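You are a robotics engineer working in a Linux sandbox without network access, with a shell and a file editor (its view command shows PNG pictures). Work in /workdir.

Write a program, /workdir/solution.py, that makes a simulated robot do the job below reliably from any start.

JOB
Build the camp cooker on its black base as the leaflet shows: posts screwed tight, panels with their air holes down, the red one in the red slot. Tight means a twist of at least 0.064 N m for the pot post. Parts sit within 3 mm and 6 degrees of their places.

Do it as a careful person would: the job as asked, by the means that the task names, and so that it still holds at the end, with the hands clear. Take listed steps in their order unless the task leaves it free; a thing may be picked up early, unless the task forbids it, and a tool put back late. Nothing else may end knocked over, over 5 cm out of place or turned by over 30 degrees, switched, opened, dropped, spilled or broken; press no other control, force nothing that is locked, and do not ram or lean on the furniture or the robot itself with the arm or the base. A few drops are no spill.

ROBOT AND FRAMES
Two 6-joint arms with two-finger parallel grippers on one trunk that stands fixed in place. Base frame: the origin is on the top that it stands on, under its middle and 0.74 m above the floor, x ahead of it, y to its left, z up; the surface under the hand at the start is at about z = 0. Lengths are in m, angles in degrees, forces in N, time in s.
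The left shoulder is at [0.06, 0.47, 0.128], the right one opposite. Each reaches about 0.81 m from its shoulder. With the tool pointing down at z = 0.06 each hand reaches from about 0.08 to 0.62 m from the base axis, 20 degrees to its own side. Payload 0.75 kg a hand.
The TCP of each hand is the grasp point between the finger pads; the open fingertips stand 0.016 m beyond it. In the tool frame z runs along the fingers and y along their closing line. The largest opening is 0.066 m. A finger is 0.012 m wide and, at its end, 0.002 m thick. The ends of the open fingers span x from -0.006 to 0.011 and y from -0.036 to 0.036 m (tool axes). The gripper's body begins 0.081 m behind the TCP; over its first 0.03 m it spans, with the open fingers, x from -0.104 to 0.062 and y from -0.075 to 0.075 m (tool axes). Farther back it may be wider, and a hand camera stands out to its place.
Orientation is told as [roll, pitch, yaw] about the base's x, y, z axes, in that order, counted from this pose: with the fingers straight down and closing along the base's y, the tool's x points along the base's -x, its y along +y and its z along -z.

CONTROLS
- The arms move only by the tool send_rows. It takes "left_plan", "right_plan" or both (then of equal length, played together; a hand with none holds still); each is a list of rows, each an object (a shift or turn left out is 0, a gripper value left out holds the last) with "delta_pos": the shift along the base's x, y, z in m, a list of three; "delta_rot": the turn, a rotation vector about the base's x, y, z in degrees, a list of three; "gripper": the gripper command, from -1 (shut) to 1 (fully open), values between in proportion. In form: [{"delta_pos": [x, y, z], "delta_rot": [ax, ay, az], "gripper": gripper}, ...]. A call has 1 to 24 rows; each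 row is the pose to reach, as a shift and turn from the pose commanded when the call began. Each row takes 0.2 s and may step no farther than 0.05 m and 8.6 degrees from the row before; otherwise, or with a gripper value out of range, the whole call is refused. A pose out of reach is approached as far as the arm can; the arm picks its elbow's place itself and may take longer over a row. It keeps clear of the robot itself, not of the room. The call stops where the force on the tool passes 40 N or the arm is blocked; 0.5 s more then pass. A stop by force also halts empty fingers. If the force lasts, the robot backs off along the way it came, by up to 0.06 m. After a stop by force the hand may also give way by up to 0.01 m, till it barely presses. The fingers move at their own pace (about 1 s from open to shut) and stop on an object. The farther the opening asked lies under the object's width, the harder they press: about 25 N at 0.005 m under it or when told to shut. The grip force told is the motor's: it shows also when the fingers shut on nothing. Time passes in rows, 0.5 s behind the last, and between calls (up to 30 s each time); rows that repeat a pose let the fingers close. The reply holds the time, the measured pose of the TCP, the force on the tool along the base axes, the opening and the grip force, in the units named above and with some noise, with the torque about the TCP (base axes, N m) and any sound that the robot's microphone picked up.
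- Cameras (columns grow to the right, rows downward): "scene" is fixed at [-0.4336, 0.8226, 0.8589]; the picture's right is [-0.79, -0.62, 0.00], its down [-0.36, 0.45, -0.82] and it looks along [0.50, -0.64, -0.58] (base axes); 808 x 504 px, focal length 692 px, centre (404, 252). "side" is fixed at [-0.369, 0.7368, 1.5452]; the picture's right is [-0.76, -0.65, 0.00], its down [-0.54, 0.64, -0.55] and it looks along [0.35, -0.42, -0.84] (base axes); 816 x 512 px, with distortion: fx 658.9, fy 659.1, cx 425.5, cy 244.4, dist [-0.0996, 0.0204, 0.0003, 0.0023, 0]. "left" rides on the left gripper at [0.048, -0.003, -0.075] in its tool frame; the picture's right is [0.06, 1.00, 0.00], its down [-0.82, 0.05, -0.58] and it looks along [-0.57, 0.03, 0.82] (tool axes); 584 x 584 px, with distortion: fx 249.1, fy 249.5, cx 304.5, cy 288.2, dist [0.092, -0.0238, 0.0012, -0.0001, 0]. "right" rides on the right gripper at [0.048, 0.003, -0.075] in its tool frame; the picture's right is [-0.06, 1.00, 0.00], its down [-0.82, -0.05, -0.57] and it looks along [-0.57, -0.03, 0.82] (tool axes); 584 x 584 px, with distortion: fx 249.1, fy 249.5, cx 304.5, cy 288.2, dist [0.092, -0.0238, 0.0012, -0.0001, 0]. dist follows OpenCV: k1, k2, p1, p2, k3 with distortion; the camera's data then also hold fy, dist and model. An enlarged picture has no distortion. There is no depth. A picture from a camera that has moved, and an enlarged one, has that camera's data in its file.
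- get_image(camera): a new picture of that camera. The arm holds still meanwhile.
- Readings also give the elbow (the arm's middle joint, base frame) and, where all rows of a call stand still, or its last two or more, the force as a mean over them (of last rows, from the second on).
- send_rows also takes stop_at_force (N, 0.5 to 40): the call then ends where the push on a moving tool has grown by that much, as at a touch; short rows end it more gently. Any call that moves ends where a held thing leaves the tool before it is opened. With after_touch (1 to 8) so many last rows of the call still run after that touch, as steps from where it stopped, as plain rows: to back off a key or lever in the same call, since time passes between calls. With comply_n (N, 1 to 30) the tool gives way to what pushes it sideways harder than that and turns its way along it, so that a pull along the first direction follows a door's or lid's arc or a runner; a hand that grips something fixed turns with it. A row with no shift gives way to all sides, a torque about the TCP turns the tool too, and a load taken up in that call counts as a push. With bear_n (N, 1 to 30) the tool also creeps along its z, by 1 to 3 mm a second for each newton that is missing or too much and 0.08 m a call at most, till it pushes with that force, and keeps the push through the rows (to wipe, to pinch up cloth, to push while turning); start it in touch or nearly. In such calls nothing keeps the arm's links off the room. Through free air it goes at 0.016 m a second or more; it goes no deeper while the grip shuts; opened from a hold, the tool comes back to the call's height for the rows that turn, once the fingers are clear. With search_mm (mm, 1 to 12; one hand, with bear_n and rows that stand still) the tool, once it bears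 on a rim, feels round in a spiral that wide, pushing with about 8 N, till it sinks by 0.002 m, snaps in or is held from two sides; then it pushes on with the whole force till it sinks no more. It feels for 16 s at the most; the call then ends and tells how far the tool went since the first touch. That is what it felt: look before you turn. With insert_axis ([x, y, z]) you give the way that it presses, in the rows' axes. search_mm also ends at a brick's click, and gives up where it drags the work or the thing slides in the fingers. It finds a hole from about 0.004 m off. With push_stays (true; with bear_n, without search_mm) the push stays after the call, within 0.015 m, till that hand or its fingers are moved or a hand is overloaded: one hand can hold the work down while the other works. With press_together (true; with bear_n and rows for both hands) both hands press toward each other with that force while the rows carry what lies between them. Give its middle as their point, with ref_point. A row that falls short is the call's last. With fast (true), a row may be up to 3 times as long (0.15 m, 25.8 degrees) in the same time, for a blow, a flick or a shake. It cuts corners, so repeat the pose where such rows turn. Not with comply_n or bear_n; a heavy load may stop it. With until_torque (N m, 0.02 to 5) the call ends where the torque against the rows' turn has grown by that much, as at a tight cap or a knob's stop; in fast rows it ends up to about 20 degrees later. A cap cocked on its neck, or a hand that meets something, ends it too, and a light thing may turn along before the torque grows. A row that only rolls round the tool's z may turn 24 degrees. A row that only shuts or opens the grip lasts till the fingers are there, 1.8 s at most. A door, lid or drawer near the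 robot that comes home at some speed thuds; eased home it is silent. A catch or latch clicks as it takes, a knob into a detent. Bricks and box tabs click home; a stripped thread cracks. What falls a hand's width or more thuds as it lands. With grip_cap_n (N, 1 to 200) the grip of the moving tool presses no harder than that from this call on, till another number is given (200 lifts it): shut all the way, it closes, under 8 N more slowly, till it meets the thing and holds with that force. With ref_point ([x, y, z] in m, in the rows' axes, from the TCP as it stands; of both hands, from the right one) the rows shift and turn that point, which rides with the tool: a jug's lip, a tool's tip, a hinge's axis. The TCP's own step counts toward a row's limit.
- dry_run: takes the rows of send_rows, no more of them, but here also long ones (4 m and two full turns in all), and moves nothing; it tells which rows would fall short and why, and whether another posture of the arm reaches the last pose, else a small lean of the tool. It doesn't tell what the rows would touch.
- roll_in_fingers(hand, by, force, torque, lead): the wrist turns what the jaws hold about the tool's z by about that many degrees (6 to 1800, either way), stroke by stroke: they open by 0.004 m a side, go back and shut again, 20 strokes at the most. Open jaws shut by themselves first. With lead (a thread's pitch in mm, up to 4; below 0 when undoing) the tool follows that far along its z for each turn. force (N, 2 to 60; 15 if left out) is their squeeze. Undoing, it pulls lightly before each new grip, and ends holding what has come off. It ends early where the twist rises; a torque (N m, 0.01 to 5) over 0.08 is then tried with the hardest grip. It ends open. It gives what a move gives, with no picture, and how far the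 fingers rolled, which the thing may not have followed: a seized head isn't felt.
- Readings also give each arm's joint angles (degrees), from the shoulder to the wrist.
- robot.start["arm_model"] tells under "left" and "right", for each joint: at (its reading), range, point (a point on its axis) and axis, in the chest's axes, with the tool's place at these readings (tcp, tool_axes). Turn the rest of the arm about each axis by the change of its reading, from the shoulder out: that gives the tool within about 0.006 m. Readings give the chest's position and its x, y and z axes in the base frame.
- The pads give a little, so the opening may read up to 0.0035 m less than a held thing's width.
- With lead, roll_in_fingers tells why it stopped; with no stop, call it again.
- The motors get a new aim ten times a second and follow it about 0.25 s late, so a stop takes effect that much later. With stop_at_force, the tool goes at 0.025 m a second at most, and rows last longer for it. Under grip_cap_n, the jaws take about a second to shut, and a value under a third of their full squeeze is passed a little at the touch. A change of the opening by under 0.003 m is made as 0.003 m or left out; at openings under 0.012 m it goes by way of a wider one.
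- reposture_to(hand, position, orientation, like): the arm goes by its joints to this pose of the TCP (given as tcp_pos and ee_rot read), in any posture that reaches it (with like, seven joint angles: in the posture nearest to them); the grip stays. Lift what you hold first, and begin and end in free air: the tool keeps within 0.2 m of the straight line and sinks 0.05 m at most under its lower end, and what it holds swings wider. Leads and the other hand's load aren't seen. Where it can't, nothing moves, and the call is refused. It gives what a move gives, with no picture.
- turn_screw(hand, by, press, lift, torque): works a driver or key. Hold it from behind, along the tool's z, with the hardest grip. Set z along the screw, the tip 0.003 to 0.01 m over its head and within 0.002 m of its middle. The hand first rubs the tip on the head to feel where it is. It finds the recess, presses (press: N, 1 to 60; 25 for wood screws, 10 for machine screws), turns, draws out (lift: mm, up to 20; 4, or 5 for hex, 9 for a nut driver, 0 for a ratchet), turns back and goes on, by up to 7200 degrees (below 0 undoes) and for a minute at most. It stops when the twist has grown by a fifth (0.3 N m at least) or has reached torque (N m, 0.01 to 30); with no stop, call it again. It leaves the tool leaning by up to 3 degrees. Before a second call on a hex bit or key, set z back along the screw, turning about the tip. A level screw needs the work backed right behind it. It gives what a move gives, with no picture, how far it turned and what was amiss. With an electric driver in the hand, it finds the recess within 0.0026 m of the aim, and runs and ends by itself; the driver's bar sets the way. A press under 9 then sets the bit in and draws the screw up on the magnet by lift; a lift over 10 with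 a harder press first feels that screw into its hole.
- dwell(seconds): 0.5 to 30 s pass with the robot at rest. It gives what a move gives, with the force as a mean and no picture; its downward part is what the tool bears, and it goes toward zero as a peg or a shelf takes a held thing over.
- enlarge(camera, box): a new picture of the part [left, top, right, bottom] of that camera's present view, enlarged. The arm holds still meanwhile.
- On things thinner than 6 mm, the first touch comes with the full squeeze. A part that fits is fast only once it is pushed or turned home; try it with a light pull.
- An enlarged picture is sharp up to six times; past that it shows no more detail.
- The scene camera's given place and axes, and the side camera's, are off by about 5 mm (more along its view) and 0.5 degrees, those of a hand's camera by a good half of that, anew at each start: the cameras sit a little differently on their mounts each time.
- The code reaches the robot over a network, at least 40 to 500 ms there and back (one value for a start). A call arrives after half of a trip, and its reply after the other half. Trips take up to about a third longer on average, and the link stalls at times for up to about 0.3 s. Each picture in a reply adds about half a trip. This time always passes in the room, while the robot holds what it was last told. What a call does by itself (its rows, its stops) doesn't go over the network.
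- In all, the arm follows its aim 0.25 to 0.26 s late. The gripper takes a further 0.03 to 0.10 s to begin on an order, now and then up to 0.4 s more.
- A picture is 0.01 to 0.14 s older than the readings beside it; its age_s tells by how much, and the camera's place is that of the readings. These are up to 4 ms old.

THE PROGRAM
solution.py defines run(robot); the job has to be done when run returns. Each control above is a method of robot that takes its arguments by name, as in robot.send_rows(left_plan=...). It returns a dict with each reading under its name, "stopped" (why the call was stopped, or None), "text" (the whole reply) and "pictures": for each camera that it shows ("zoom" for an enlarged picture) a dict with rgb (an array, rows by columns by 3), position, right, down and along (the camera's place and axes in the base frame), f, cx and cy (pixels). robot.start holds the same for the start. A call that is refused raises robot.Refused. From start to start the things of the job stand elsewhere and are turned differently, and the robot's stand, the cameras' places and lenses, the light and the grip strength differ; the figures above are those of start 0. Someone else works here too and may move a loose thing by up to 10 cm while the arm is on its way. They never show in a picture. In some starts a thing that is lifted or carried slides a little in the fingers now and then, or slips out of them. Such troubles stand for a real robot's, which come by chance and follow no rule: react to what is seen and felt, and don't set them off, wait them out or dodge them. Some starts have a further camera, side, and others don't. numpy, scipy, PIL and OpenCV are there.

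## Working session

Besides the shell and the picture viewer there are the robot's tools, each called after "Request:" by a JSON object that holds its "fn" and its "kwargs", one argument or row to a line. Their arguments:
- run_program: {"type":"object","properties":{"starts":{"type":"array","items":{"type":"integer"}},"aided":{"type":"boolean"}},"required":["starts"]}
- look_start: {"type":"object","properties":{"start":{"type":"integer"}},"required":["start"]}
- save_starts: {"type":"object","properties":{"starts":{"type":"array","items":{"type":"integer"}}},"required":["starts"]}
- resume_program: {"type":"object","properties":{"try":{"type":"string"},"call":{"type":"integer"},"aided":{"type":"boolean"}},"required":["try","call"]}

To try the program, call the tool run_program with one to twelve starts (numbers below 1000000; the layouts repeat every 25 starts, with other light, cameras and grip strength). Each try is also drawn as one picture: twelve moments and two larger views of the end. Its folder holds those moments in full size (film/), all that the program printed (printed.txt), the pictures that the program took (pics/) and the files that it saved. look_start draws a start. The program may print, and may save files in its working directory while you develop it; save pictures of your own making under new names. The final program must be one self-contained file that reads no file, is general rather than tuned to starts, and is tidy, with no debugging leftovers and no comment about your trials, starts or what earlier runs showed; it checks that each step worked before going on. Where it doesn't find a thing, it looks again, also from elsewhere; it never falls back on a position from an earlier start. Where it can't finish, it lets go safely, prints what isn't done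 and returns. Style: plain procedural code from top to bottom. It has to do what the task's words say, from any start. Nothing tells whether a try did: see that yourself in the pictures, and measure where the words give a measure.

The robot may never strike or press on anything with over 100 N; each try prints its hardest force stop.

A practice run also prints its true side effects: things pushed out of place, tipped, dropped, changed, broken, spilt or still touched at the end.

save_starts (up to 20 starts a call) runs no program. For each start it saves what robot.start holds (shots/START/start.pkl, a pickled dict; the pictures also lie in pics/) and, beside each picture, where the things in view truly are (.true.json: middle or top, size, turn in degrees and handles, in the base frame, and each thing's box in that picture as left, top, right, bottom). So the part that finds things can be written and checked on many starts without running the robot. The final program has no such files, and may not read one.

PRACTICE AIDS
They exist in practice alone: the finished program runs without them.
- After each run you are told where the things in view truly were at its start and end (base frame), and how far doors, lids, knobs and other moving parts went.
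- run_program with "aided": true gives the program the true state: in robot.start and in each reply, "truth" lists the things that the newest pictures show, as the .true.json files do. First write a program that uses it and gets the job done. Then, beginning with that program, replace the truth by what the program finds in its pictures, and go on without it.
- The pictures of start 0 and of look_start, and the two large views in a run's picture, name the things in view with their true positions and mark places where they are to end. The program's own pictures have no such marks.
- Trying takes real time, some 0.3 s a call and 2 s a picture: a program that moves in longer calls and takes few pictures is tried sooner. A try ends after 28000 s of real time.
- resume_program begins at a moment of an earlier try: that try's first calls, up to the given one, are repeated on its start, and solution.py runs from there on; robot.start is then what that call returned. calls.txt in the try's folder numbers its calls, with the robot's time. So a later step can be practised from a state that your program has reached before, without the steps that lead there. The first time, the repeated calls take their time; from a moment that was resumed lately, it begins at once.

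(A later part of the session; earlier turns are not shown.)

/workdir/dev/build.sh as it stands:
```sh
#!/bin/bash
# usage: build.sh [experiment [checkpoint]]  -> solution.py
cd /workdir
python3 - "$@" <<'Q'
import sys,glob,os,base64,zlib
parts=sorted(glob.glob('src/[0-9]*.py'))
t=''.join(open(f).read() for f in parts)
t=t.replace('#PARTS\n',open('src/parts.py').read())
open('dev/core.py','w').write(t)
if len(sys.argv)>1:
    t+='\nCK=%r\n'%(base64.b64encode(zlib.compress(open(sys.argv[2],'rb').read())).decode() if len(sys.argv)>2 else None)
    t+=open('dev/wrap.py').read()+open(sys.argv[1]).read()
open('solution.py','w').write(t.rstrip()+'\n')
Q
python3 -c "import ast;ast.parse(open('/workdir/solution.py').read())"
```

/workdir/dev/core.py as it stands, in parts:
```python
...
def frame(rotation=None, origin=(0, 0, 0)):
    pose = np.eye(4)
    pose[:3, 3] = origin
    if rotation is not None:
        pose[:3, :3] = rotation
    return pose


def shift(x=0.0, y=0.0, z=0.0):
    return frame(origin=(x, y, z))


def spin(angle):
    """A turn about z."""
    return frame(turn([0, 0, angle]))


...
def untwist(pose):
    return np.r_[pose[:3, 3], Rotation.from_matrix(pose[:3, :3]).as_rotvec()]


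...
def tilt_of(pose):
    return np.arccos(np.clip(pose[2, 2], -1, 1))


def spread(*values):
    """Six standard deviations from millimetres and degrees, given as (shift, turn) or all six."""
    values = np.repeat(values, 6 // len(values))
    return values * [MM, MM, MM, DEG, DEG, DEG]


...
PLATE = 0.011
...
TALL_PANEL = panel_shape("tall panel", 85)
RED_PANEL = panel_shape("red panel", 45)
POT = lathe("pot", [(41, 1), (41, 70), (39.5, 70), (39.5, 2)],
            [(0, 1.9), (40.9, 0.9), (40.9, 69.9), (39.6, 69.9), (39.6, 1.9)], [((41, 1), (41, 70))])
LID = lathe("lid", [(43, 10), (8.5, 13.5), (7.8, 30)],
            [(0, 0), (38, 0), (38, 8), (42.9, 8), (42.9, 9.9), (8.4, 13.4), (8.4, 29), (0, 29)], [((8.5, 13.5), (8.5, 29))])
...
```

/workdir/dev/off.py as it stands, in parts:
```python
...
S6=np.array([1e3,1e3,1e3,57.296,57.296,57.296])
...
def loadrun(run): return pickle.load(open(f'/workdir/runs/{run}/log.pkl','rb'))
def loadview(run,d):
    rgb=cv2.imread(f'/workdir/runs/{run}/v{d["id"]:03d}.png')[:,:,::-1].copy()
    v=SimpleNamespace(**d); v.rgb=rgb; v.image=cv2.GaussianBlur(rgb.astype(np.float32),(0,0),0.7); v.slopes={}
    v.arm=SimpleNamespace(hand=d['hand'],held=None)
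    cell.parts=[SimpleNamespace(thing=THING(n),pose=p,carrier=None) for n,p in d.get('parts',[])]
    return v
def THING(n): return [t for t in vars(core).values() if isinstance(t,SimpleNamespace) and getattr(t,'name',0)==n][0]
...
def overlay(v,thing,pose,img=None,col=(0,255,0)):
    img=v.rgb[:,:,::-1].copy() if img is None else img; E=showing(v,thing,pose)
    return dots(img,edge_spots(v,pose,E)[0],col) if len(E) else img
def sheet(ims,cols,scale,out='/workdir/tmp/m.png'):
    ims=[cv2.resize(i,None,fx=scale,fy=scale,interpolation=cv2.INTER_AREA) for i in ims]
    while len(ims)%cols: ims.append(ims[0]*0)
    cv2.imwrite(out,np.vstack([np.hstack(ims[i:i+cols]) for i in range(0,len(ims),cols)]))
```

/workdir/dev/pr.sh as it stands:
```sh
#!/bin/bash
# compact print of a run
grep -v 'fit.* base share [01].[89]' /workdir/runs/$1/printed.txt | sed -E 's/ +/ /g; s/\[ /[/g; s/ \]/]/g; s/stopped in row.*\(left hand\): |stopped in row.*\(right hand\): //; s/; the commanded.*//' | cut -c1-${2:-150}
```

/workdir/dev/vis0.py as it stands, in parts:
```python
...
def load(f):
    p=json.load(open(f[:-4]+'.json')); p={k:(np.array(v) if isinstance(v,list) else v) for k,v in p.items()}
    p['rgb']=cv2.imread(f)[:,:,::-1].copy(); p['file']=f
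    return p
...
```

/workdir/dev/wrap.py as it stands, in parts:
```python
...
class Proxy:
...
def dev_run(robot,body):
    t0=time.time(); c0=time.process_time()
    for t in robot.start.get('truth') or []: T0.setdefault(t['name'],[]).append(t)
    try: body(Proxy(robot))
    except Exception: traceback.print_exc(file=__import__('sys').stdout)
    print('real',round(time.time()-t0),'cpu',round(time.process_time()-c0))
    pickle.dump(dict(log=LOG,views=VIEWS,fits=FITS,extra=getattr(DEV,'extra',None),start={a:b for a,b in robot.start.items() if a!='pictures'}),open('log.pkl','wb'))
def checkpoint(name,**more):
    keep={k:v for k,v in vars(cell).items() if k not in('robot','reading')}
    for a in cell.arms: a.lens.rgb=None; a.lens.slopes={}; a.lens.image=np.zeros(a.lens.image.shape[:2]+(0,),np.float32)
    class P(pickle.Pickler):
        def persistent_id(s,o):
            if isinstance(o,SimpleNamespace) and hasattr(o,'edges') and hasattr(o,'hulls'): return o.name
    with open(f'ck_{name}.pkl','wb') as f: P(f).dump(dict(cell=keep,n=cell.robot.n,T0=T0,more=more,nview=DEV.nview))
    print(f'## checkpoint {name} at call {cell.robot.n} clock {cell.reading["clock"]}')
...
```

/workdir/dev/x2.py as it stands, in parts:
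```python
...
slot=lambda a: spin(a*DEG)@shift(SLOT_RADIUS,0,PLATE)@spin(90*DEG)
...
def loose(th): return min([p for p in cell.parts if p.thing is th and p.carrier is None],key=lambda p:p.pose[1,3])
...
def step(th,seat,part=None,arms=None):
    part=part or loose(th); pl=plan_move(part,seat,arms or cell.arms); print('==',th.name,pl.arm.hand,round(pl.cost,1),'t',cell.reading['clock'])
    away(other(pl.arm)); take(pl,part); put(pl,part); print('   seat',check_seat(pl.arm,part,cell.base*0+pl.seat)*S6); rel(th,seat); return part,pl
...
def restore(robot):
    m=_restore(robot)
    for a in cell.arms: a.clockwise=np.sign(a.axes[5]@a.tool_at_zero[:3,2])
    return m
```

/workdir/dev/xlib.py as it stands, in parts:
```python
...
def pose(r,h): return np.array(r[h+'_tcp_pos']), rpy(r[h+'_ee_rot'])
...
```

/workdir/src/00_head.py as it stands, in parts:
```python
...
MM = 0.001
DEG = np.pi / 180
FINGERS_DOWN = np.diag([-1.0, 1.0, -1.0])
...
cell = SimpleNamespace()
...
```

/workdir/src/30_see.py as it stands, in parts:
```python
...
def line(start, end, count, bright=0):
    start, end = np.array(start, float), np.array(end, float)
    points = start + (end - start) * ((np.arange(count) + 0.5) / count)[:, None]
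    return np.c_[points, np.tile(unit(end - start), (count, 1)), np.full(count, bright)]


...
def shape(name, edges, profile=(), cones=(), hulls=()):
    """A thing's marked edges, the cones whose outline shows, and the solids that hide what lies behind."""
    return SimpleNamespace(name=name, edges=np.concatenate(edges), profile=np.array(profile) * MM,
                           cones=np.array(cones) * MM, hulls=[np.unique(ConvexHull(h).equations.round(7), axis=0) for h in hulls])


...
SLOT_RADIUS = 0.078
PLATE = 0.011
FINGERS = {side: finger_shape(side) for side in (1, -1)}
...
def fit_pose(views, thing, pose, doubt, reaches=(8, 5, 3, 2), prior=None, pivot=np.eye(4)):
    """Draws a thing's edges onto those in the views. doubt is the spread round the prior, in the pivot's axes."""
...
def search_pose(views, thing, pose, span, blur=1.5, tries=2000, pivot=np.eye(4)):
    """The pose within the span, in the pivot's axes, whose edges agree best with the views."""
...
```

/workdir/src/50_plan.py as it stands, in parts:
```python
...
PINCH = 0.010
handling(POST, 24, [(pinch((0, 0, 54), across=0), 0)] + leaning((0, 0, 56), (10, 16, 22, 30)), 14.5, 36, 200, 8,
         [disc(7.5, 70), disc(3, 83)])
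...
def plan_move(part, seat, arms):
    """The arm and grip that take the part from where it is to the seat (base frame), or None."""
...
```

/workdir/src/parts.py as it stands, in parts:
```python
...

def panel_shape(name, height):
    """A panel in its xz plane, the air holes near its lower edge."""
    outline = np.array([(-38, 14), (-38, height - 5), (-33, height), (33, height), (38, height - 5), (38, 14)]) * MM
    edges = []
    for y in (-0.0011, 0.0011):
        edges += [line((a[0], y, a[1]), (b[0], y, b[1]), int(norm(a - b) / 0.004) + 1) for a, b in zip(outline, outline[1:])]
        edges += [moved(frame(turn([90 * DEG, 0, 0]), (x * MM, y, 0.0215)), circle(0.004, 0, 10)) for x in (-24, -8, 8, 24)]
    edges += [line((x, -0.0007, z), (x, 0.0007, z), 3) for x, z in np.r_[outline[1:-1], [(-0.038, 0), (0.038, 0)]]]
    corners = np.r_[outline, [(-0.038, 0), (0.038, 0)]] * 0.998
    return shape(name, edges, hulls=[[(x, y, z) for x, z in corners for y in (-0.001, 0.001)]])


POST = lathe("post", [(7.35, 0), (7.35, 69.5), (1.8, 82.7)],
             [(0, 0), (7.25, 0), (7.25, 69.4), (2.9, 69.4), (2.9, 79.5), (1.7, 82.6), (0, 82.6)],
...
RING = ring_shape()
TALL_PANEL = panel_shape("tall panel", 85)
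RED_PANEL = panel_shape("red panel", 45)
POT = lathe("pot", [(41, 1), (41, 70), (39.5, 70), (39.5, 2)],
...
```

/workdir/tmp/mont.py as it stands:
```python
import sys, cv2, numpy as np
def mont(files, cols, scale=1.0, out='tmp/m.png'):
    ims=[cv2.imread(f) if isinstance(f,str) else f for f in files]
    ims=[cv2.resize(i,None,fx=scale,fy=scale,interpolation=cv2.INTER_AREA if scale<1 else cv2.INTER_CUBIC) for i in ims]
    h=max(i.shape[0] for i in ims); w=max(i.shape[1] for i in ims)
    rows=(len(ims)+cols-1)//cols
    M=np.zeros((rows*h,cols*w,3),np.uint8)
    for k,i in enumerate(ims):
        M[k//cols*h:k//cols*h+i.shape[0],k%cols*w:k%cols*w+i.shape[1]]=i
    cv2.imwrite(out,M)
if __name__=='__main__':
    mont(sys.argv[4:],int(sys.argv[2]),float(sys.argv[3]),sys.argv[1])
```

```bash
cd /workdir && dev/pr.sh 022_start0 130 | grep -v "fit.* base"
```

```text
 fit2 c149 v[57] post share 0.83 n 77 at [306.16 -86.99 25.29] tilt 0.3 d [-0.39 -0.32 3.1 0.55 -0.22 0.]
 stroke c152 t241.1 off [-1.17 0.08 -0.61 0.06 0.04 0.32] open 28.1 F [-0.1 1. 1.1] Mz -0.01
 stroke c159 t253.2 off [0.94 1.77 2.27 0.26 -0.23 -0.03] open 28.1 F [0.9 0.3 -0.9] Mz 0.02
 stroke c166 t267.4 off [-0.1 -1.04 0.29 0.13 -0.1 -0.05] open 27.9 F [-0.4 -2.8 -0.2] Mz -0.04
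 stroke c173 t281.1 off [0.25 0.06 -0.29 -0.1 -0.09 0.01] open 28.0 F [1.9 2.9 0.5] Mz -0.02
 stroke c178 t292.1 off [0.59 0.92 -0.07 -0.18 0.13 0.] open 28.1 F [1.3 1.1 0.7] Mz -0.07
 [180 send_rows] the torque grew by the amount asked
 tight c180 t298.6 off [-2.33 -0.16 -0.49 0.33 0.29 138.69] open 14.2 F [-0.4 -0.9 3.1] Mz -0.16
 home c181 t301.6 off [-2.37 -0.29 -0.48 -0.16 0.38 120.25] open 14.1 F [0.4 0.5 0.7] Mz 0.16
 fit9 c185 v[64] post share 0.89 n 81 at [307.55 -86.7 20.62] tilt 0.4 d [0.07 -0.11 -0.94 0.05 0.11 -0.]
[-0.28 0.17 0.65 0.52 -0.47 -179.8]
 TRUTH post [-0.23 -0.89 -0.5] yaw -126.0 tilt 0 base [0.336, -0.054, 0.02] -89.0
 fit11 c190 v[66] post share 0.82 n 75 at [376.55 -44.31 25.71] tilt 0.4 d [0.03 0.15 0.92 0.35 -0.23 0.]
 stroke c194 t321.5 off [-1.08 0.48 0.24 -0.34 -0.41 -0.06] open 28.1 F [4.4 3.2 -0.3] Mz -0.01
 stroke c201 t335.4 off [1.04 -0.21 2.91 0.46 -0.42 -0.34] open 28.1 F [-2.3 -3. -1.6] Mz 0.0
 stroke c208 t347.4 off [-1.58 -0.57 -1.15 -0.3 0.22 0.06] open 28.2 F [-1.2 -2. 0.8] Mz 0.0
 stroke c215 t360.6 off [0.02 0.45 0.32 0.16 0.01 0.17] open 28.1 F [0.8 2.5 -0.6] Mz 0.04
 stroke c222 t372.9 off [-0.93 -0.7 0.24 0.01 -0.2 0.05] open 28.1 F [0.2 0.9 1.2] Mz -0.02
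 stroke c229 t385.3 off [0.53 -1.34 -1.45 -0.22 0.23 -0.28] open 28.1 F [0.7 -0.3 -1.1] Mz -0.02
 [231 send_rows] the torque grew by the amount asked
 tight c231 t387.7 off [0.52 -0.41 -0.57 -0.09 0.17 -11.1] open 14.4 F [-0.3 -0.9 1.6] Mz -0.12
 home c232 t390.3 off [1.34 -0.52 -0.53 -0.18 -0.37 -27.99] open 14.0 F [1.3 -0.5 0.9] Mz 0.19
 fit19 c236 v[74] post share 0.78 n 72 at [377.23 -52.23 21.37] tilt 0.4 d [-0.03 -0.17 -0.47 -0.15 -0.1 0.]
[0.58 0.07 1.09 -0.39 0.26 -61.07]
 TRUTH post [0.04 0.46 -0.5] yaw -78.0 tilt 0 base [0.335, -0.06, 0.02] -93.0
 fit21 c243 v[76] post share 0.64 n 58 at [308.15 -10.64 24.12] tilt 1.8 d [0.14 0.28 0.78 -0.07 -0.26 0.]
 stroke c248 t419.3 off [-0.09 1.43 -1.49 0.12 0.25 0.22] open 28.1 F [0.7 -2.5 -1.4] Mz 0.01
 stroke c254 t430.4 off [0.04 0.11 1.6 -0.3 0.03 0.05] open 28.1 F [2.8 -3.8 0.2] Mz -0.03
 stroke c261 t443.6 off [0.61 -1.13 0.65 -0.27 -0.33 -0.02] open 28.1 F [-2.2 2.8 0.2] Mz -0.04
 [263 send_rows] the torque grew by the amount asked
 tight c263 t447.4 off [-7.82 -1.16 1.29 0.26 0.71 -77.54] open 12.0 F [-0.2 -1. -2.4] Mz -0.1
 home c264 t449.2 off [-7.84 1.12 1.35 -0.22 1.47 -96.24] open 12.0 F [-0.7 2. 4.3] Mz 0.1
 fit26 c268 v[81] post share 0.88 n 80 at [307.37 -8.72 23.57] tilt 0.5 d [-0.12 -0.06 1.12 0.07 -0.42 -0.]
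[-0.53 -0.11 3.46 0.8 0.29 -179.05]
 TRUTH post [-0.38 -0.27 1.5] yaw -71.0 tilt 0 base [0.336, -0.059, 0.02] -94.0
## checkpoint posts at call 268 clock 453.3
== pan right 13.7 t 453.3
 fit27 c273 v[82] pan share 0.90 n 71 at [158.2 -83.14 3.45] tilt 9.1 d [0.07 -0.25 0.3 -1.04 -0.05 -0.17]
 before shut c277 t472.8 off [0.29 -0.2 -0.12 -0.1 0.09 -0.04] open 18.0 F [-1.2 -3.4 -0.1] Mz -0.04
 shut c278 t474.2 off [0.99 1.38 -0.11 0.23 -0.06 0.06] open 1.5 F [-0.5 -1.2 0.] Mz -0.04
 fit28 c280 v[83] pan share 0.89 n 56 at [160.72 -82.27 33.46] tilt 9.2 d [0.24 -0.35 1.19 -0.26 -0.15 0.03]
 fit30 c283 v[85] pan share 0.87 n 55 at [331.7 -47.46 45.82] tilt 0.7 d [-0.19 0.44 -0.52 0.66 0.43 0.]
 above c284 t484.4 off [0.15 0.63 10.84 0.27 -0.48 0.12] open 1.5 F [0.4 1. 1.4] Mz 0.0
 settled c284 t484.4 off [0.15 0.63 10.84 0.27 -0.48 0.12] open 1.5 F [0.4 1. 1.4] Mz 0.0
 down c285 t486.2 off [-0.81 -0.5 -0.19 -0.07 -0.08 -0.04] open 1.5 F [-2.3 -2.3 8.] Mz -0.02
 fit31 c286 v[86] pan share 0.88 n 15 at [329.61 -51.28 19.39] tilt 0.7 d [-0.25 0.39 -0.65 0.85 0.32 0.04]
 seen c286 t486.2 off [-0.25 -0.55 -0.62 0.66 -0.01 1.48] open 1.5 F [-2.3 -2.3 8.] Mz -0.02
 opened c288 t488.9 off [-0.31 -0.04 0.29 -0.14 0.19 -0.] open 12.5 F [0.7 1.2 -1.6] Mz -0.04
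 fit33 c291 v[88] pan share 0.90 n 75 at [329.23 -51.79 17.71] tilt 0.2 d [-0.38 -0.29 0.29 -0.35 0.57 0.]
 seat [-0.33 -1.06 -1.98 0.22 0.06 1.5]
 TRUTH pan [-0.86 -2.06 -1.] yaw -23.0 tilt 0 base [0.336, -0.059, 0.02] -94.0
## checkpoint pan at call 291 clock 491.1
== stove right 9.2 t 491.1
 fit34 c294 v[89] stove share 0.59 n 50 at [427.31 -209.56 9.62] tilt 0.8 d [-0.13 -0.25 -0.35 -0.54 0.32 0.]
 before shut c297 t503.1 off [0.43 -0.96 -0.98 -0.18 -0.06 -0.13] open 66.0 F [3. 1.5 0.2] Mz -0.02
 shut c298 t504.9 off [0.22 -0.87 -0.99 -0.17 -0.06 -0.13] open 56.5 F [1.9 -0.3 0.] Mz 0.0
 fit35 c300 v[90] stove share 0.83 n 63 at [426.63 -210.5 39.74] tilt 1.9 d [1.06 -1.1 -0.53 -1.79 -1.74 0.66]
 fit37 c303 v[92] stove share 0.74 n 56 at [333.12 -48.56 59.77] tilt 2.3 d [-0.11 -0.03 -0.09 -0.11 0.36 0.05]
 above c304 t514.4 off [-0.37 -0.35 19.5 0.15 -0.04 -0.01] open 56.4 F [-0.9 0.2 1.1] Mz -0.06
 settled c304 t514.4 off [-0.37 -0.35 19.5 0.15 -0.04 -0.01] open 56.4 F [-0.9 0.2 1.1] Mz -0.06
 down c305 t516.8 off [-1.06 -0.06 -1.49 0.15 -0.08 0.24] open 56.4 F [1.1 0.6 5.2] Mz 0.04
 fit38 c306 v[93] stove share 0.68 n 54 at [327.33 -50.15 21.94] tilt 3.1 d [-0.16 -0.31 0.03 -0.63 0.29 0.19]
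 seen c306 t516.8 off [-2.49 0.11 -0.6 0.32 3.11 0.54] open 56.4 F [1.1 0.6 5.2] Mz 0.04
 opened c308 t519.5 off [0.45 1.03 -0.37 0.12 -0.27 0.06] open 66.0 F [1.9 2.6 0.4] Mz -0.01
 fit40 c311 v[95] stove share 0.69 n 59 at [325.55 -49.2 22.38] tilt 6.2 d [0.1 0.52 0.2 0.56 -0.14 -0.06]
 seat [-4.39 1.07 -0.11 1.63 6.01 0.6]
 TRUTH stove [-0.93 -1.07 -0.9] yaw -124.0 tilt 0 base [0.336, -0.059, 0.02] -94.0
## checkpoint stove at call 311 clock 521.9
== cover right 18.6 t 521.9
 fit41 c314 v[96] cover share 0.90 n 55 at [337.23 -211.29 9.41] tilt 0.7 d [0.1 0.11 -0.39 0.56 0.06 -0.]
 before shut c318 t537.2 off [-0.52 0.26 -0.32 0.2 0.15 -0.03] open 26.2 F [0.1 0.4 0.8] Mz 0.0
 shut c319 t538.9 off [-0.52 0.25 -0.51 0.19 0.16 0.07] open 10.8 F [1.5 0.2 4.1] Mz -0.06
 fit42 c321 v[97] cover share 0.91 n 30 at [337.86 -211.48 37.37] tilt 0.5 d [0.1 0.08 -0.32 0.73 -0.11 -0.01]
 fit44 c324 v[99] cover share 0.85 n 29 at [333.9 -48.47 87.23] tilt 0.3 d [-0.03 0.02 -0.09 1.09 0.14 -0.01]
 above c325 t547.6 off [-0.34 -0.78 10.53 -0.24 0.13 -0.44] open 10.8 F [2.4 3.9 -1.7] Mz -0.02
 settled c325 t547.6 off [-0.34 -0.78 10.53 -0.24 0.13 -0.44] open 10.8 F [2.4 3.9 -1.7] Mz -0.02
 down c326 t549.4 off [-0.06 -0.43 -0.14 0.36 -0.39 0.19] open 10.8 F [0.1 -0.3 6.7] Mz -0.06
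 fit45 c327 v[100] cover share 0.85 n 29 at [329.99 -51.93 61.24] tilt 0.6 d [0.16 0.32 -0.58 1.31 0.17 -0.03]
 seen c327 t549.4 off [0.24 -1.31 0.07 0.42 0.37 0.26] open 10.8 F [0.1 -0.3 6.7] Mz -0.06
 opened c329 t552.1 off [-0.12 0.85 0.54 0.01 -0.15 0.08] open 22.8 F [2.6 2.4 0.] Mz -0.03
 fit47 c332 v[102] cover share 0.90 n 52 at [330.4 -51.75 61.55] tilt 0.2 d [-0.04 -0.05 -0.08 -0.71 0.74 -0.]
 seat [0.56 -1.18 0.22 -0.04 -0.22 0.34]
 TRUTH cover [0.14 -2. 0.1] yaw -104.0 tilt 0 base [0.336, -0.059, 0.02] -94.0
## checkpoint cover at call 332 clock 554.3
== ring right 0.3 t 554.3
 fit48 c335 v[103] ring share 0.92 n 127 at [221.91 -360.6 9.7] tilt 0.1 d [-0.4 0.12 0.77 -0.1 0.96 -0.11]
 before shut c340 t568.8 off [0.93 0.93 1.26 0.46 -0.5 -0.2] open 17.8 F [0.5 -0.7 -1.8] Mz 0.04
 shut c341 t570.2 off [1.08 1.6 1.73 0.66 -0.47 -0.3] open 2.3 F [-1. -0.2 0.8] Mz -0.03
 fit49 c343 v[104] ring share 0.95 n 84 at [220.96 -359.94 35.97] tilt 1.3 d [-0.05 -0.13 -0.37 -0.55 0.16 0.38]
 fit51 c346 v[106] ring share 0.91 n 80 at [336.57 -48.7 122.03] tilt 0.6 d [0.11 -0.04 -0.19 -0.64 0.15 0.16]
 above c347 t579.1 off [1.46 1.28 21.86 0.02 -0.25 0.23] open 2.3 F [2. 2.5 -0.3] Mz 0.02
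 settled c348 t580.1 off [0.59 -0.67 18.2 -0.2 -0.14 -0.26] open 2.3 F [1.6 3.1 -0.6] Mz 0.05
 down c349 t582.7 off [-0.99 0.23 0.51 0.39 -0.27 -0.12] open 2.3 F [-1.4 -0.5 9.2] Mz -0.07
 fit52 c350 v[107] ring share 0.94 n 67 at [330.58 -51.07 91.16] tilt 2.3 d [0.18 -0.01 0.73 1.48 0.93 -0.09]
 seen c350 t582.7 off [0.85 -0.45 1.87 1.36 -1.88 -0.28] open 2.3 F [-1.4 -0.5 9.2] Mz -0.07
 opened c352 t585.4 off [-1.44 0.9 0.56 -0.05 -0.09 0.26] open 13.3 F [0.8 0. -1.1] Mz 0.03
 fit54 c355 v[109] ring share 0.91 n 121 at [330.35 -50.83 89.53] tilt 1.4 d [-0.08 0.26 -0.24 -0.75 -0.13 -0.2]
 seat [0.43 -0.28 0.28 1.32 0.46 -0.37]
 TRUTH ring [0.07 -1. 0.5] yaw 146.0 tilt 2 base [0.336, -0.059, 0.02] -94.0
## checkpoint ring at call 355 clock 587.6
real 573 cpu 11
```

```bash
cd /workdir && python3 - <<'Q'
import pickle,numpy as np
d=pickle.load(open('/workdir/runs/022_start0/log.pkl','rb'))
for l in d['log']:
    if 244<=l['n']<=266 and l['name']=='send_rows':
        r=l['r']; a=l['args']; p=a['left_plan']
        print(l['n'],r['clock'],len(p),{k:np.round(v,3).tolist() for k,v in p[-1].items()},[k for k in a if k!='left_plan'],r['left_tcp_pos'],r['left_ee_rot'],r['left_gripper_width'],r['left_contact_force'],r['left_joint angles'][-1])
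Q
python3 tmp/mont.py tmp/m.png 3 0.75 runs/022_start0/v07[6-9].png runs/022_start0/v08[01].png
```

```text
244 412.7 7 {'delta_rot': [-8.83, 12.671, 155.358]} [] [0.3096, -0.0296, 0.1373] [-2.5, 2.7, 90.5] 0.0281 [-2.2, 5.2, -1.4] 154.3
246 417.2 18 {'delta_pos': [-0.001, -0.003, -0.054], 'delta_rot': [1.058, 0.538, -0.297]} [] [0.3089, -0.0342, 0.0885] [-2.4, 2.6, 90.6] 0.0281 [-0.4, 0.7, 1.1] 154.7
247 418.3 2 {'delta_pos': [0.005, 0.004, 0.011], 'delta_rot': [-1.513, -0.554, 0.513]} [] [0.3094, -0.0316, 0.0836] [-2.1, 2.7, 90.9] 0.0281 [1.4, -4.5, 0.4] 154.8
248 419.3 2 {'delta_pos': [-0.0, -0.0, 0.003], 'delta_rot': [-0.296, -0.071, -0.472]} [] [0.3092, -0.0305, 0.0855] [-2.1, 2.9, 90.9] 0.0281 [0.7, -2.5, -1.4] 154.8
249 420.7 3 {'gripper': -1.0} ['grip_cap_n'] [0.3089, -0.0301, 0.0859] [-2.1, 2.8, 90.9] 0.0142 [0.4, -0.9, -0.3] 154.8
250 424.1 14 {'delta_rot': [17.75, -28.816, -308.147]} ['until_torque'] [0.3077, -0.0287, 0.0849] [0.9, 3.0, 141.4] 0.0141 [-1.5, 0.5, -1.9] -154.9
251 425.5 3 {'gripper': -0.152} [] [0.308, -0.0288, 0.0853] [0.9, 3.2, 140.7] 0.0281 [-0.4, -1.1, -0.3] -155.6
252 429.1 14 {'delta_rot': [-17.593, 28.964, 308.714]} [] [0.3089, -0.0293, 0.0886] [-2.2, 3.0, 90.7] 0.0281 [-0.9, 0.3, -1.6] 154.5
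254 430.4 2 {'delta_pos': [-0.004, -0.0, -0.001], 'delta_rot': [0.262, -0.184, -0.431]} [] [0.3096, -0.0304, 0.0887] [-2.3, 3.3, 91.1] 0.0281 [2.8, -3.8, 0.2] 154.9
255 432.0 3 {'gripper': -1.0} ['grip_cap_n'] [0.3074, -0.0304, 0.0888] [-2.5, 3.0, 90.9] 0.0141 [0.5, -1.4, -0.6] 155.0
256 436.3 14 {'delta_rot': [18.525, -27.542, -308.218]} ['until_torque'] [0.3086, -0.0291, 0.0879] [1.0, 3.9, 142.0] 0.0141 [0.9, -2.0, -1.7] -154.2
257 437.7 3 {'gripper': -0.152} [] [0.3082, -0.0285, 0.0881] [0.9, 3.7, 141.4] 0.0281 [-0.1, 1.5, -1.0] -154.8
258 441.3 14 {'delta_rot': [-18.324, 27.617, 308.007]} [] [0.308, -0.0281, 0.0907] [-2.3, 2.9, 90.3] 0.0281 [-2.1, 2.2, -1.3] 154.3
260 442.6 2 {'delta_pos': [-0.001, 0.0, -0.011], 'delta_rot': [1.048, 0.542, -0.444]} [] [0.3083, -0.0283, 0.0863] [-2.3, 2.4, 90.4] 0.0281 [-1.9, 2.1, -0.4] 154.4
261 443.6 2 {'delta_pos': [0.001, -0.004, 0.004], 'delta_rot': [-0.909, -0.509, -0.001]} [] [0.3097, -0.0314, 0.0878] [-2.7, 3.3, 90.4] 0.0281 [-2.2, 2.8, 0.2] 154.4
262 445.2 3 {'gripper': -1.0} ['grip_cap_n'] [0.3076, -0.0323, 0.089] [-2.5, 3.3, 90.2] 0.0138 [-3.0, 5.6, 0.8] 154.4
263 447.4 14 {'delta_rot': [18.158, -26.926, -308.294]} ['until_torque'] [0.3013, -0.0315, 0.0882] [-2.8, -1.4, 13.0] 0.012 [-0.2, -1.0, -2.4] 77.6
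264 449.2 6 {'delta_rot': [0.705, -0.843, -19.97]} ['until_torque'] [0.3015, -0.0292, 0.0881] [-2.0, -1.6, -5.7] 0.012 [-0.7, 2.0, 4.3] 58.6
265 450.7 3 {'gripper': -0.152} [] [0.3019, -0.0307, 0.0884] [-2.3, -1.8, -5.8] 0.028 [0.1, -0.2, 0.9] 58.5
266 453.3 10 {'delta_pos': [-0.001, -0.001, 0.048], 'delta_rot': [-1.429, -0.7, 1.251]} [] [0.3006, -0.031, 0.1274] [-2.7, -1.6, -5.2] 0.028 [-0.8, 1.7, -0.5] 59.1
```

View /workdir/tmp/m.png

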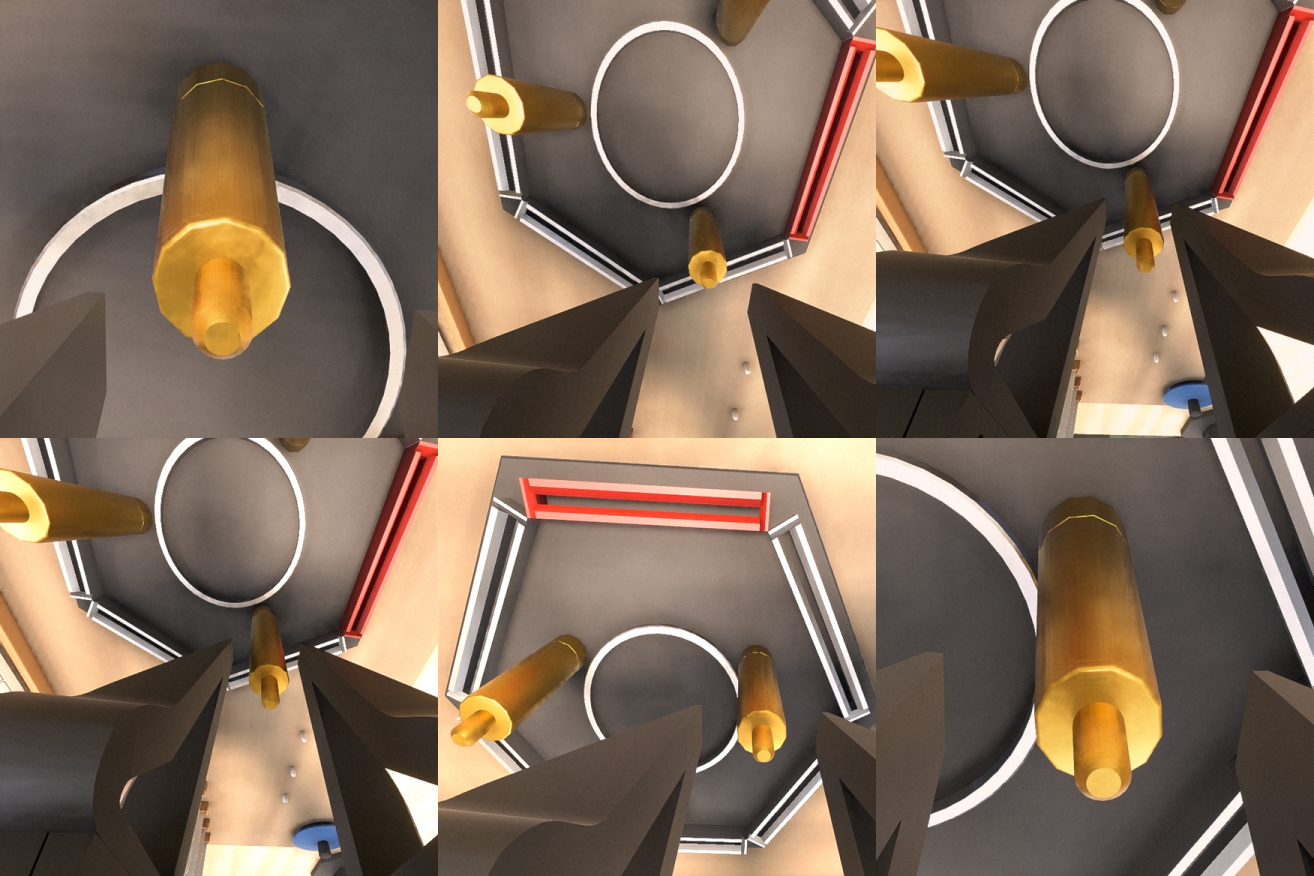

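```bash
cd /workdir && sed -i 's/\[(pinch((0, 0, 54), across=0), 0)\] + leaning((0, 0, 56), (10, 16, 22, 30))/leaning((0, 0, 56), (0, 10, 16, 22, 30))/' src/50_plan.py && cat > tmp/body.py <<'Q'
def body(robot):
    restore(robot)
    part=loose(TALL_PANEL); best=None
    for a in (120,-120,0,60):
        p1=plan_move(part,slot(a),[cell.left])
        if p1 is None: continue
        old=part.pose; part.pose,part.carrier=slot(a),'base'; p2=plan_move(part,slot(-60),[cell.right]); part.pose,part.carrier=old,None
        print(a,p1.cost,p2 and p2.cost)
        if p2 and (best is None or p1.cost+p2.cost<best[0]): best=(p1.cost+p2.cost,a)
    step(TALL_PANEL,slot(best[1]),part,[cell.left]); step(TALL_PANEL,slot(-60),part,[cell.right]); checkpoint('p1')
    for a in (-120,0,60,120): step(TALL_PANEL,slot(a)); checkpoint('p%d'%a)
    step(RED_PANEL,slot(180)); checkpoint('red')
    step(POT,shift(z=PLATE+.0733)@spin(90*DEG)); checkpoint('pot')
    step(LID,shift(z=PLATE+.135)); checkpoint('lid')
def run(robot): dev_run(robot,body)
Q
cat dev/x2.py tmp/body.py > dev/e15.py; dev/build.sh dev/e15.py runs/022_start0/ck_ring.pkl
```

```text
(no output)
```

Request:
{"fn": "resume_program", "kwargs": {
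  "try": "022_start0",
  "call": 355,
  "aided": true
}}

```text
start 0: the program ran to its end; ended at 664 s after 44 calls; force stops 0; side effects: none; picture: runs/023_start0/film.png
truly, at the start (base frame, m): priming pan middle [0.163, -0.089, 0.013], turned 28.0 degrees; red can stove middle [0.43, -0.22, 0.032], turned -90.0 degrees; copper filler cover middle [0.34, -0.22, 0.018], turned -90.0 degrees; pot ring middle [0.222, -0.367, 0.02], turned 100.0 degrees; blue brew pot middle [0.41, -0.359, 0.044], turned -90.0 degrees; blue brew lid middle [0.194, 0.307, 0.024], turned -151.0 degrees; low windscreen panel middle [0.4, 0.1, 0.032], turned 0.0 degrees; tall windscreen panel middle [0.4, 0.148, 0.052], turned 0.0 degrees; tall windscreen panel middle [0.4, 0.193, 0.052], turned 0.0 degrees; tall windscreen panel middle [0.4, 0.238, 0.052], turned 0.0 degrees; tall windscreen panel middle [0.4, 0.283, 0.052], turned 0.0 degrees; tall windscreen panel middle [0.4, 0.328, 0.052], turned 0.0 degrees; pot post middle [0.265, 0.095, 0.051], turned -90.0 degrees; pot post middle [0.265, 0.15, 0.051], turned -90.0 degrees; pot post middle [0.265, 0.205, 0.051], turned -90.0 degrees; cooker base middle [0.335, -0.055, 0.02], turned -90.0 degrees
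truly, at the end (base frame, m): priming pan middle [0.336, -0.061, 0.027], turned -26.0 degrees; red can stove middle [0.336, -0.059, 0.044], turned -123.0 degrees; copper filler cover middle [0.336, -0.061, 0.07], turned -104.0 degrees; pot ring middle [0.337, -0.059, 0.101], turned 146.0 degrees; blue brew pot middle [0.41, -0.359, 0.044], turned -90.0 degrees; blue brew lid middle [0.194, 0.307, 0.024], turned -151.0 degrees; low windscreen panel middle [0.4, 0.1, 0.032], turned 0.0 degrees; tall windscreen panel middle [0.299, 0.014, 0.061], turned 26.0 degrees; tall windscreen panel middle [0.4, 0.194, 0.051], turned 0.0 degrees; tall windscreen panel middle [0.4, 0.239, 0.051], turned 0.0 degrees; tall windscreen panel middle [0.4, 0.284, 0.051], turned 0.0 degrees; tall windscreen panel middle [0.4, 0.329, 0.051], turned 0.0 degrees; pot post middle [0.31, -0.098, 0.061], turned -131.0 degrees; pot post middle [0.383, -0.062, 0.061], turned -79.0 degrees; pot post middle [0.315, -0.017, 0.063], turned -71.0 degrees; cooker base middle [0.336, -0.059, 0.02], turned -94.0 degrees
.48  0.03]
   TRUTH tall panel [-3.    2.69 -1.5 ] yaw 26.0 tilt 6 base [0.336, -0.059, 0.02] -94.0
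== tall panel right 15.5 t 623.0
      fit8 c384 v[117] tall panel share 0.60 n 79 at [285.33   9.55  13.81] tilt 3.7 d [-4.2  -2.06  0.67 -1.59  2.93  0.43]
   before shut  c389 t642.7 off [ 2.75 -1.23  5.83  0.28 -0.15 -0.33] open 18.7 F [ -4.3 -13.9  17.8] Mz 0.03
   shut         c390 t644.1 off [  1.61   0.3  -12.21  -0.71   0.45  -0.27] open 0.0 F [ 1.9 -1.5  2.7] Mz -0.01
      fit9 c392 v[118] tall panel share 0.48 n 41 at [280.26  13.02  21.42] tilt 3.2 d [-3.01  2.09  1.07  1.28  1.88  0.49]
      fit10 c394 v[119] base share 0.97 n 156 at [330.45 -49.01   9.71] tilt 0.0 d [ 0.02 -0.03 -0.04  0.01 -0.02  0.14]
      fit11 c395 v[120] tall panel share 0.71 n 51 at [279.    19.72 116.91] tilt 4.2 d [-0.07  0.03  0.63  0.36  0.65 -1.03]
   above        c398 t663.6 off [-185.8   -87.3    -8.04    0.5     0.79    4.97] open 0.0 F [ 1.5  1.6 -0.2] Mz -0.06
Traceback (most recent call last):
  File "solution.py", line 1169, in dev_run
    try: body(Proxy(robot))
         ~~~~^^^^^^^^^^^^^^
  File "solution.py", line 1234, in body
    step(TALL_PANEL,slot(best[1]),part,[cell.left]); step(TALL_PANEL,slot(-60),part,[cell.right]); checkpoint('p1')
                                                     ~~~~^^^^^^^^^^^^^^^^^^^^^^^^^^^^^^^^^^^^^^^^
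  File "solution.py", line 1216, in step
    away(other(pl.arm)); take(pl,part); put(pl,part); print('   seat',check_seat(pl.arm,part,cell.base*0+pl.seat)*S6); rel(th,seat); return part,pl
                                        ~~~^^^^^^^^^
  File "solution.py", line 1050, in put
    settle(arm, goal(thing.entry + 0.006), foot, 1.5 * MM, 2)
    ~~~~~~^^^^^^^^^^^^^^^^^^^^^^^^^^^^^^^^^^^^^^^^^^^^^^^^^^^
  File "solution.py", line 326, in settle
    send_path(arm, [arm.joints + step * share for share in (0.6, 1)], np.array([1, 1, 1, 0.6, 0.5, 0.8]) * free)
    ~~~~~~~~~^^^^^^^^^^^^^^^^^^^^^^^^^^^^^^^^^^^^^^^^^^^^^^^^^^^^^^^^^^^^^^^^^^^^^^^^^^^^^^^^^^^^^^^^^^^^^^^^^^^
  File "solution.py", line 251, in send_path
    reading = cell.robot.send_rows(**{arm.hand + "_plan": rows}, **options)
  File "solution.py", line 1130, in f
    r=getattr(s._r,name)(**k); s.n+=1
Refused: row 2 steps farther than a row can; nothing moved
real 112 cpu 3
```

```bash
cd /workdir && dev/pr.sh 023_start0 130 | head -24; cat > dev/fits.py <<'Q'
from off import *
# usage: fits.py run cols scale fitnumbers...
run=sys.argv[1]; d=loadrun(run); ims=[]
for n in sys.argv[4:]:
    if n[0]=='v': ims.append(cv2.imread(f'/workdir/runs/{run}/v{int(n[1:]):03d}.png')); continue
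    f=[f for f in d['fits'] if f['n']==int(n)][0]; v=loadview(run,f['views'][0]); img=overlay(v,THING(f['thing']),f['pose'])
    cv2.putText(img,f"{n} {f['thing']} {f['share']:.2f}",(5,20),0,0.7,(255,255,0),2); ims.append(img)
sheet([cv2.resize(i,(584,584)) for i in ims],int(sys.argv[2]),float(sys.argv[3]))
Q
python3 dev/fits.py 023_start0 3 0.8 1 2 4 5 7 8
```

```text
120 3.036325713249085 9.597375752549222
-120 6.020828192734931 7.892075600036646
0 6.4632752230653345 9.426641203109929
60 4.847522790617539 None
== tall panel left 3.0 t 587.9
 fit1 c360 v[110] tall panel share 0.44 n 65 at [387.82 154.11 9.44] tilt 2.8 d [-0.13 0.4 0.36 0.71 0.05 -0.95]
 before shut c363 t603.3 off [-0.23 0.36 -1.21 -0.05 -0.06 0.02] open 20.0 F [-0.1 -0.5 -0.1] Mz -0.04
 shut c364 t605.0 off [-0.56 0.66 -1.87 0.04 0.04 -0.07] open 1.1 F [-0.4 0.6 4.2] Mz -0.19
 fit2 c366 v[111] tall panel share 0.88 n 72 at [389.51 155.77 36.21] tilt 4.3 d [-0.55 -0.32 1.25 0.16 0.1 -0.29]
 fit3 c368 v[112] base share 0.71 n 118 at [329.63 -50.46 8.63] tilt 0.1 d [0.19 -0.17 0.14 -0.01 -0.09 0.24]
 fit4 c369 v[113] tall panel share 0.84 n 69 at [299.15 19.16 43.93] tilt 1.3 d [-0.27 0.02 0.48 -0.21 0.16 0.43]
 above c370 t613.8 off [0.65 -0.73 20.91 -0.47 -0.14 -0.04] open 0.9 F [2.5 -3.9 -0.8] Mz 0.07
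 settled c372 t615.8 off [-0.23 0.31 17.07 -0.09 -0.06 -0.04] open 0.9 F [-0.3 1.6 1.] Mz 0.01
 down c373 t618.0 off [-1.37 -2.37 -0.35 -0.3 0.06 -0.2] open 1.0 F [-0.2 -1. 6.8] Mz 0.01
 fit5 c374 v[114] tall panel share 0.89 n 75 at [292.52 15.23 17.94] tilt 2.3 d [0.08 -0.45 0.55 -0.39 -0.16 0.18]
 seen c374 t618.0 off [-1.01 -3.42 -1.73 -0.88 -2.1 -0.] open 1.0 F [-0.2 -1. 6.8] Mz 0.01
 opened c376 t620.7 off [-1.06 0.24 0.11 0.21 -0.04 -0.22] open 12.9 F [-0.8 2. -1.9] Mz -0.01
 fit7 c379 v[116] tall panel share 0.62 n 92 at [292.4 13.24 16.94] tilt 0.6 d [0.22 0.4 0.8 0.16 -0.3 0.01]
 seat [-0.8 -5.9 -3.23 -0.33 -0.48 0.03]
 TRUTH tall panel [-3. 2.69 -1.5] yaw 26.0 tilt 6 base [0.336, -0.059, 0.02] -94.0
== tall panel right 15.5 t 623.0
 fit8 c384 v[117] tall panel share 0.60 n 79 at [285.33 9.55 13.81] tilt 3.7 d [-4.2 -2.06 0.67 -1.59 2.93 0.43]
 before shut c389 t642.7 off [2.75 -1.23 5.83 0.28 -0.15 -0.33] open 18.7 F [-4.3 -13.9 17.8] Mz 0.03
 shut c390 t644.1 off [1.61 0.3 -12.21 -0.71 0.45 -0.27] open 0.0 F [1.9 -1.5 2.7] Mz -0.01
```

View /workdir/tmp/m.png

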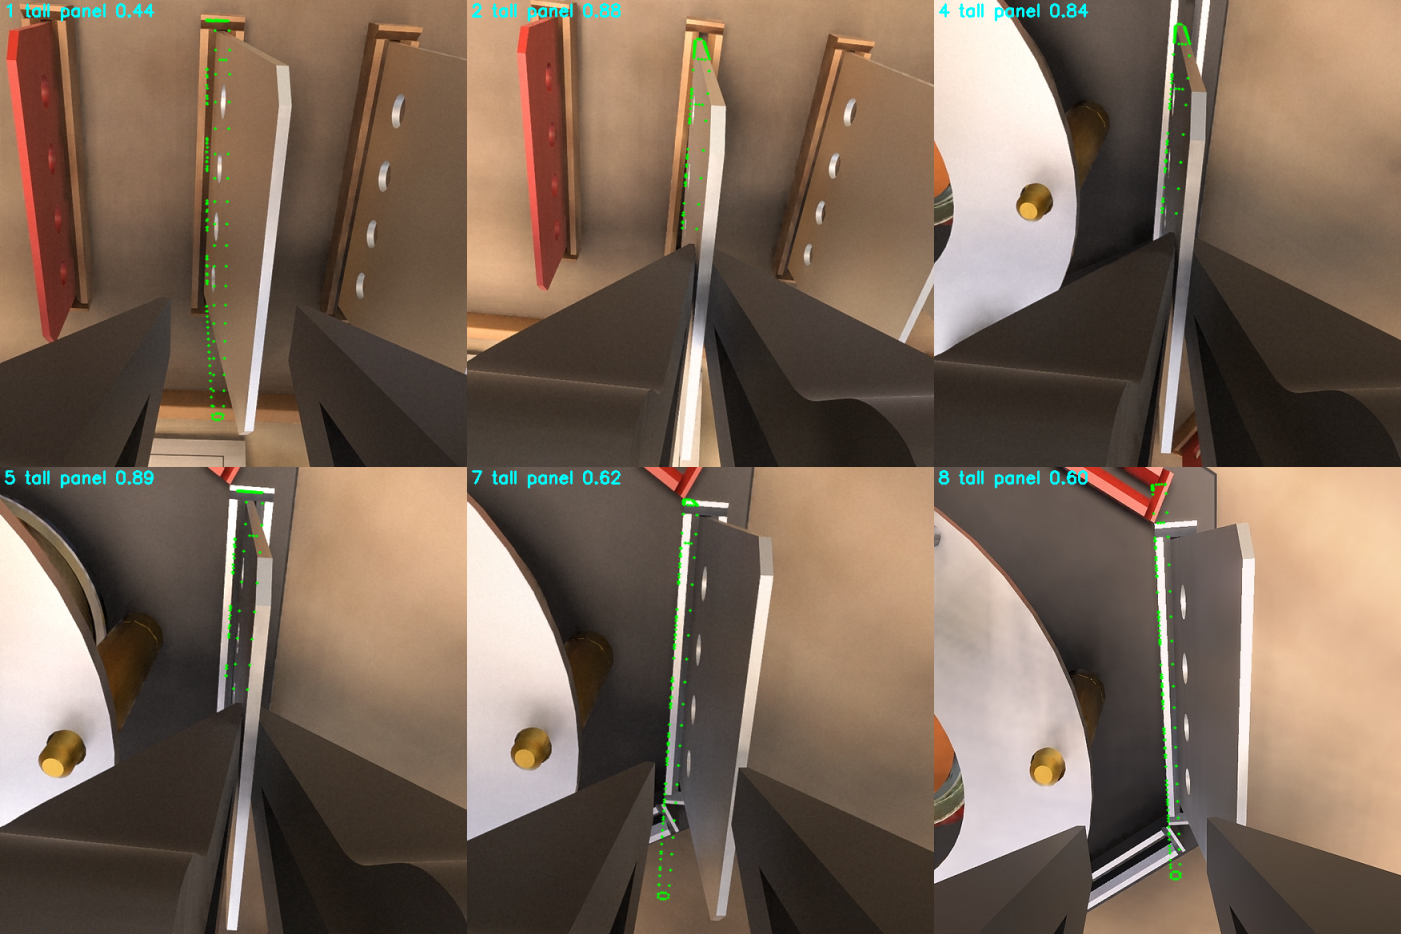

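```bash
cd /workdir && python3 - <<'Q'
p='src/parts.py'; t=open(p).read()
a=t.index('def panel_shape'); b=t.index('POST = lathe')
t=t[:a]+'''def panel_shape(name, height, bright):
    """A panel in its xz plane, known by its shining top edge."""
    def at(*corners):
        return np.array(corners) * MM
    edges = []
    for side in (1, -1):
        edges.append(line(*at((-33, side, height), (33, side, height)), 20, side * bright))
        for end in (1, -1):
            edges += [line(*at((33 * end, side, height), (38 * end, side, height - 5)), 4),
                      line(*at((38 * end, side, height - 5), (38 * end, side, 14)), 6)]
    edges += [line(*at((x * end, -0.7, z), (x * end, 0.7, z)), 4) for x, z in ((33, height), (38, height - 5)) for end in (1, -1)]
    corners = [(x * end, y, z) for x, z in ((38, 0), (38, height - 5), (33, height)) for end in (1, -1) for y in (1, -1)]
    return shape(name, edges, hulls=[at(*corners) * [0.998, 0.9, 0.998]])


'''+t[b:]
t=t.replace('panel_shape("tall panel", 85)','panel_shape("tall panel", 85, 1)').replace('panel_shape("red panel", 45)','panel_shape("red panel", 45, 0)')
open(p,'w').write(t)
Q
sed -i 's/^PLATE = 0.011/PLATE = 0.010/' src/30_see.py; dev/build.sh; cat > tmp/t1.py <<'Q'
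import sys; sys.path.insert(0,'/workdir/dev')
from off import *
run='023_start0'; d=loadrun(run); ims=[]
for n in (1,2,4,5,7,8):
    f=[f for f in d['fits'] if f['n']==n][0]; v=loadview(run,f['views'][0]); P=f['pose0']
    B=d['views'][v.id]['base']
    if n in(7,8): P=B@spin(120*DEG)@shift(SLOT_RADIUS,0,PLATE)@spin(90*DEG)
    cell.parts=[p for p in cell.parts if p.thing is not TALL_PANEL or norm(p.pose[:3,3]-P[:3,3])>0.03]
    piv=shift(z=0.085); 
    g=search_pose([v],TALL_PANEL,P,spread(6,12,3,7,3,3),2,tries=5000,pivot=piv)
    r=fit_pose([v],TALL_PANEL,g,spread(3,3,3,4,3,3),pivot=piv)
    print(n,r.share,r.count,untwist(inv(P)@r.pose)*S6,'tilt',tilt_of(r.pose)/DEG,'in tool',untwist(inv(v.tool)@r.pose@piv@frame(FINGERS_DOWN))*S6, np.sqrt(np.diag(r.covariance))*S6)
    ims.append(overlay(v,TALL_PANEL,r.pose))
sheet(ims,3,0.8)
Q
python3 tmp/t1.py
```

```text
1 0.4888888888888889 44 [ 0.35  6.26 -1.68  6.55 -0.18 -3.48] tilt 5.52886283810743 in tool [ 6.13 -4.52 38.17 -4.8  -1.6  -0.76] [0.05 0.05 0.18 0.34 0.09 0.13]
2 0.5714285714285714 24 [-3.26 -2.2   0.57 -2.1  -0.67  0.93] tilt 4.972540147324342 in tool [ 6.03 -1.46  1.28  0.18 -2.76 -1.05] [0.06 0.3  2.8  2.33 0.14 0.51]
4 0.34210526315789475 13 [ 3.09  0.79 -0.81 -1.02  1.14  2.74] tilt 0.9808833159361864 in tool [-2.67 -0.93  3.39 -1.18 -1.14 -1.87] [0.51 0.42 2.96 0.39 1.35 0.67]
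5 0.6666666666666666 28 [-0.13 -0.95 -2.36 -0.85  0.04 -0.36] tilt 2.619989826995768 in tool [ 4.21 -1.84  6.3  -0.12 -3.67  0.9 ] [0.05 0.2  1.41 3.24 0.09 0.39]
7 0.4222222222222222 38 [ 2.33 -4.47 -2.22 -4.88  1.17  0.07] tilt 5.020489890392755 in tool [   2.39   -1.74   37.31    5.64  -10.7  -179.32] [0.05 0.23 2.82 0.46 0.09 0.16]
8 0.4642857142857143 39 [ 5.09  5.45 -1.66  0.63  0.69 -0.04] tilt 0.9375746788725117 in tool [  14.81    6.73   42.43    2.37    1.36 -179.87] [0.13 0.07 2.   0.2  0.64 0.12]
```

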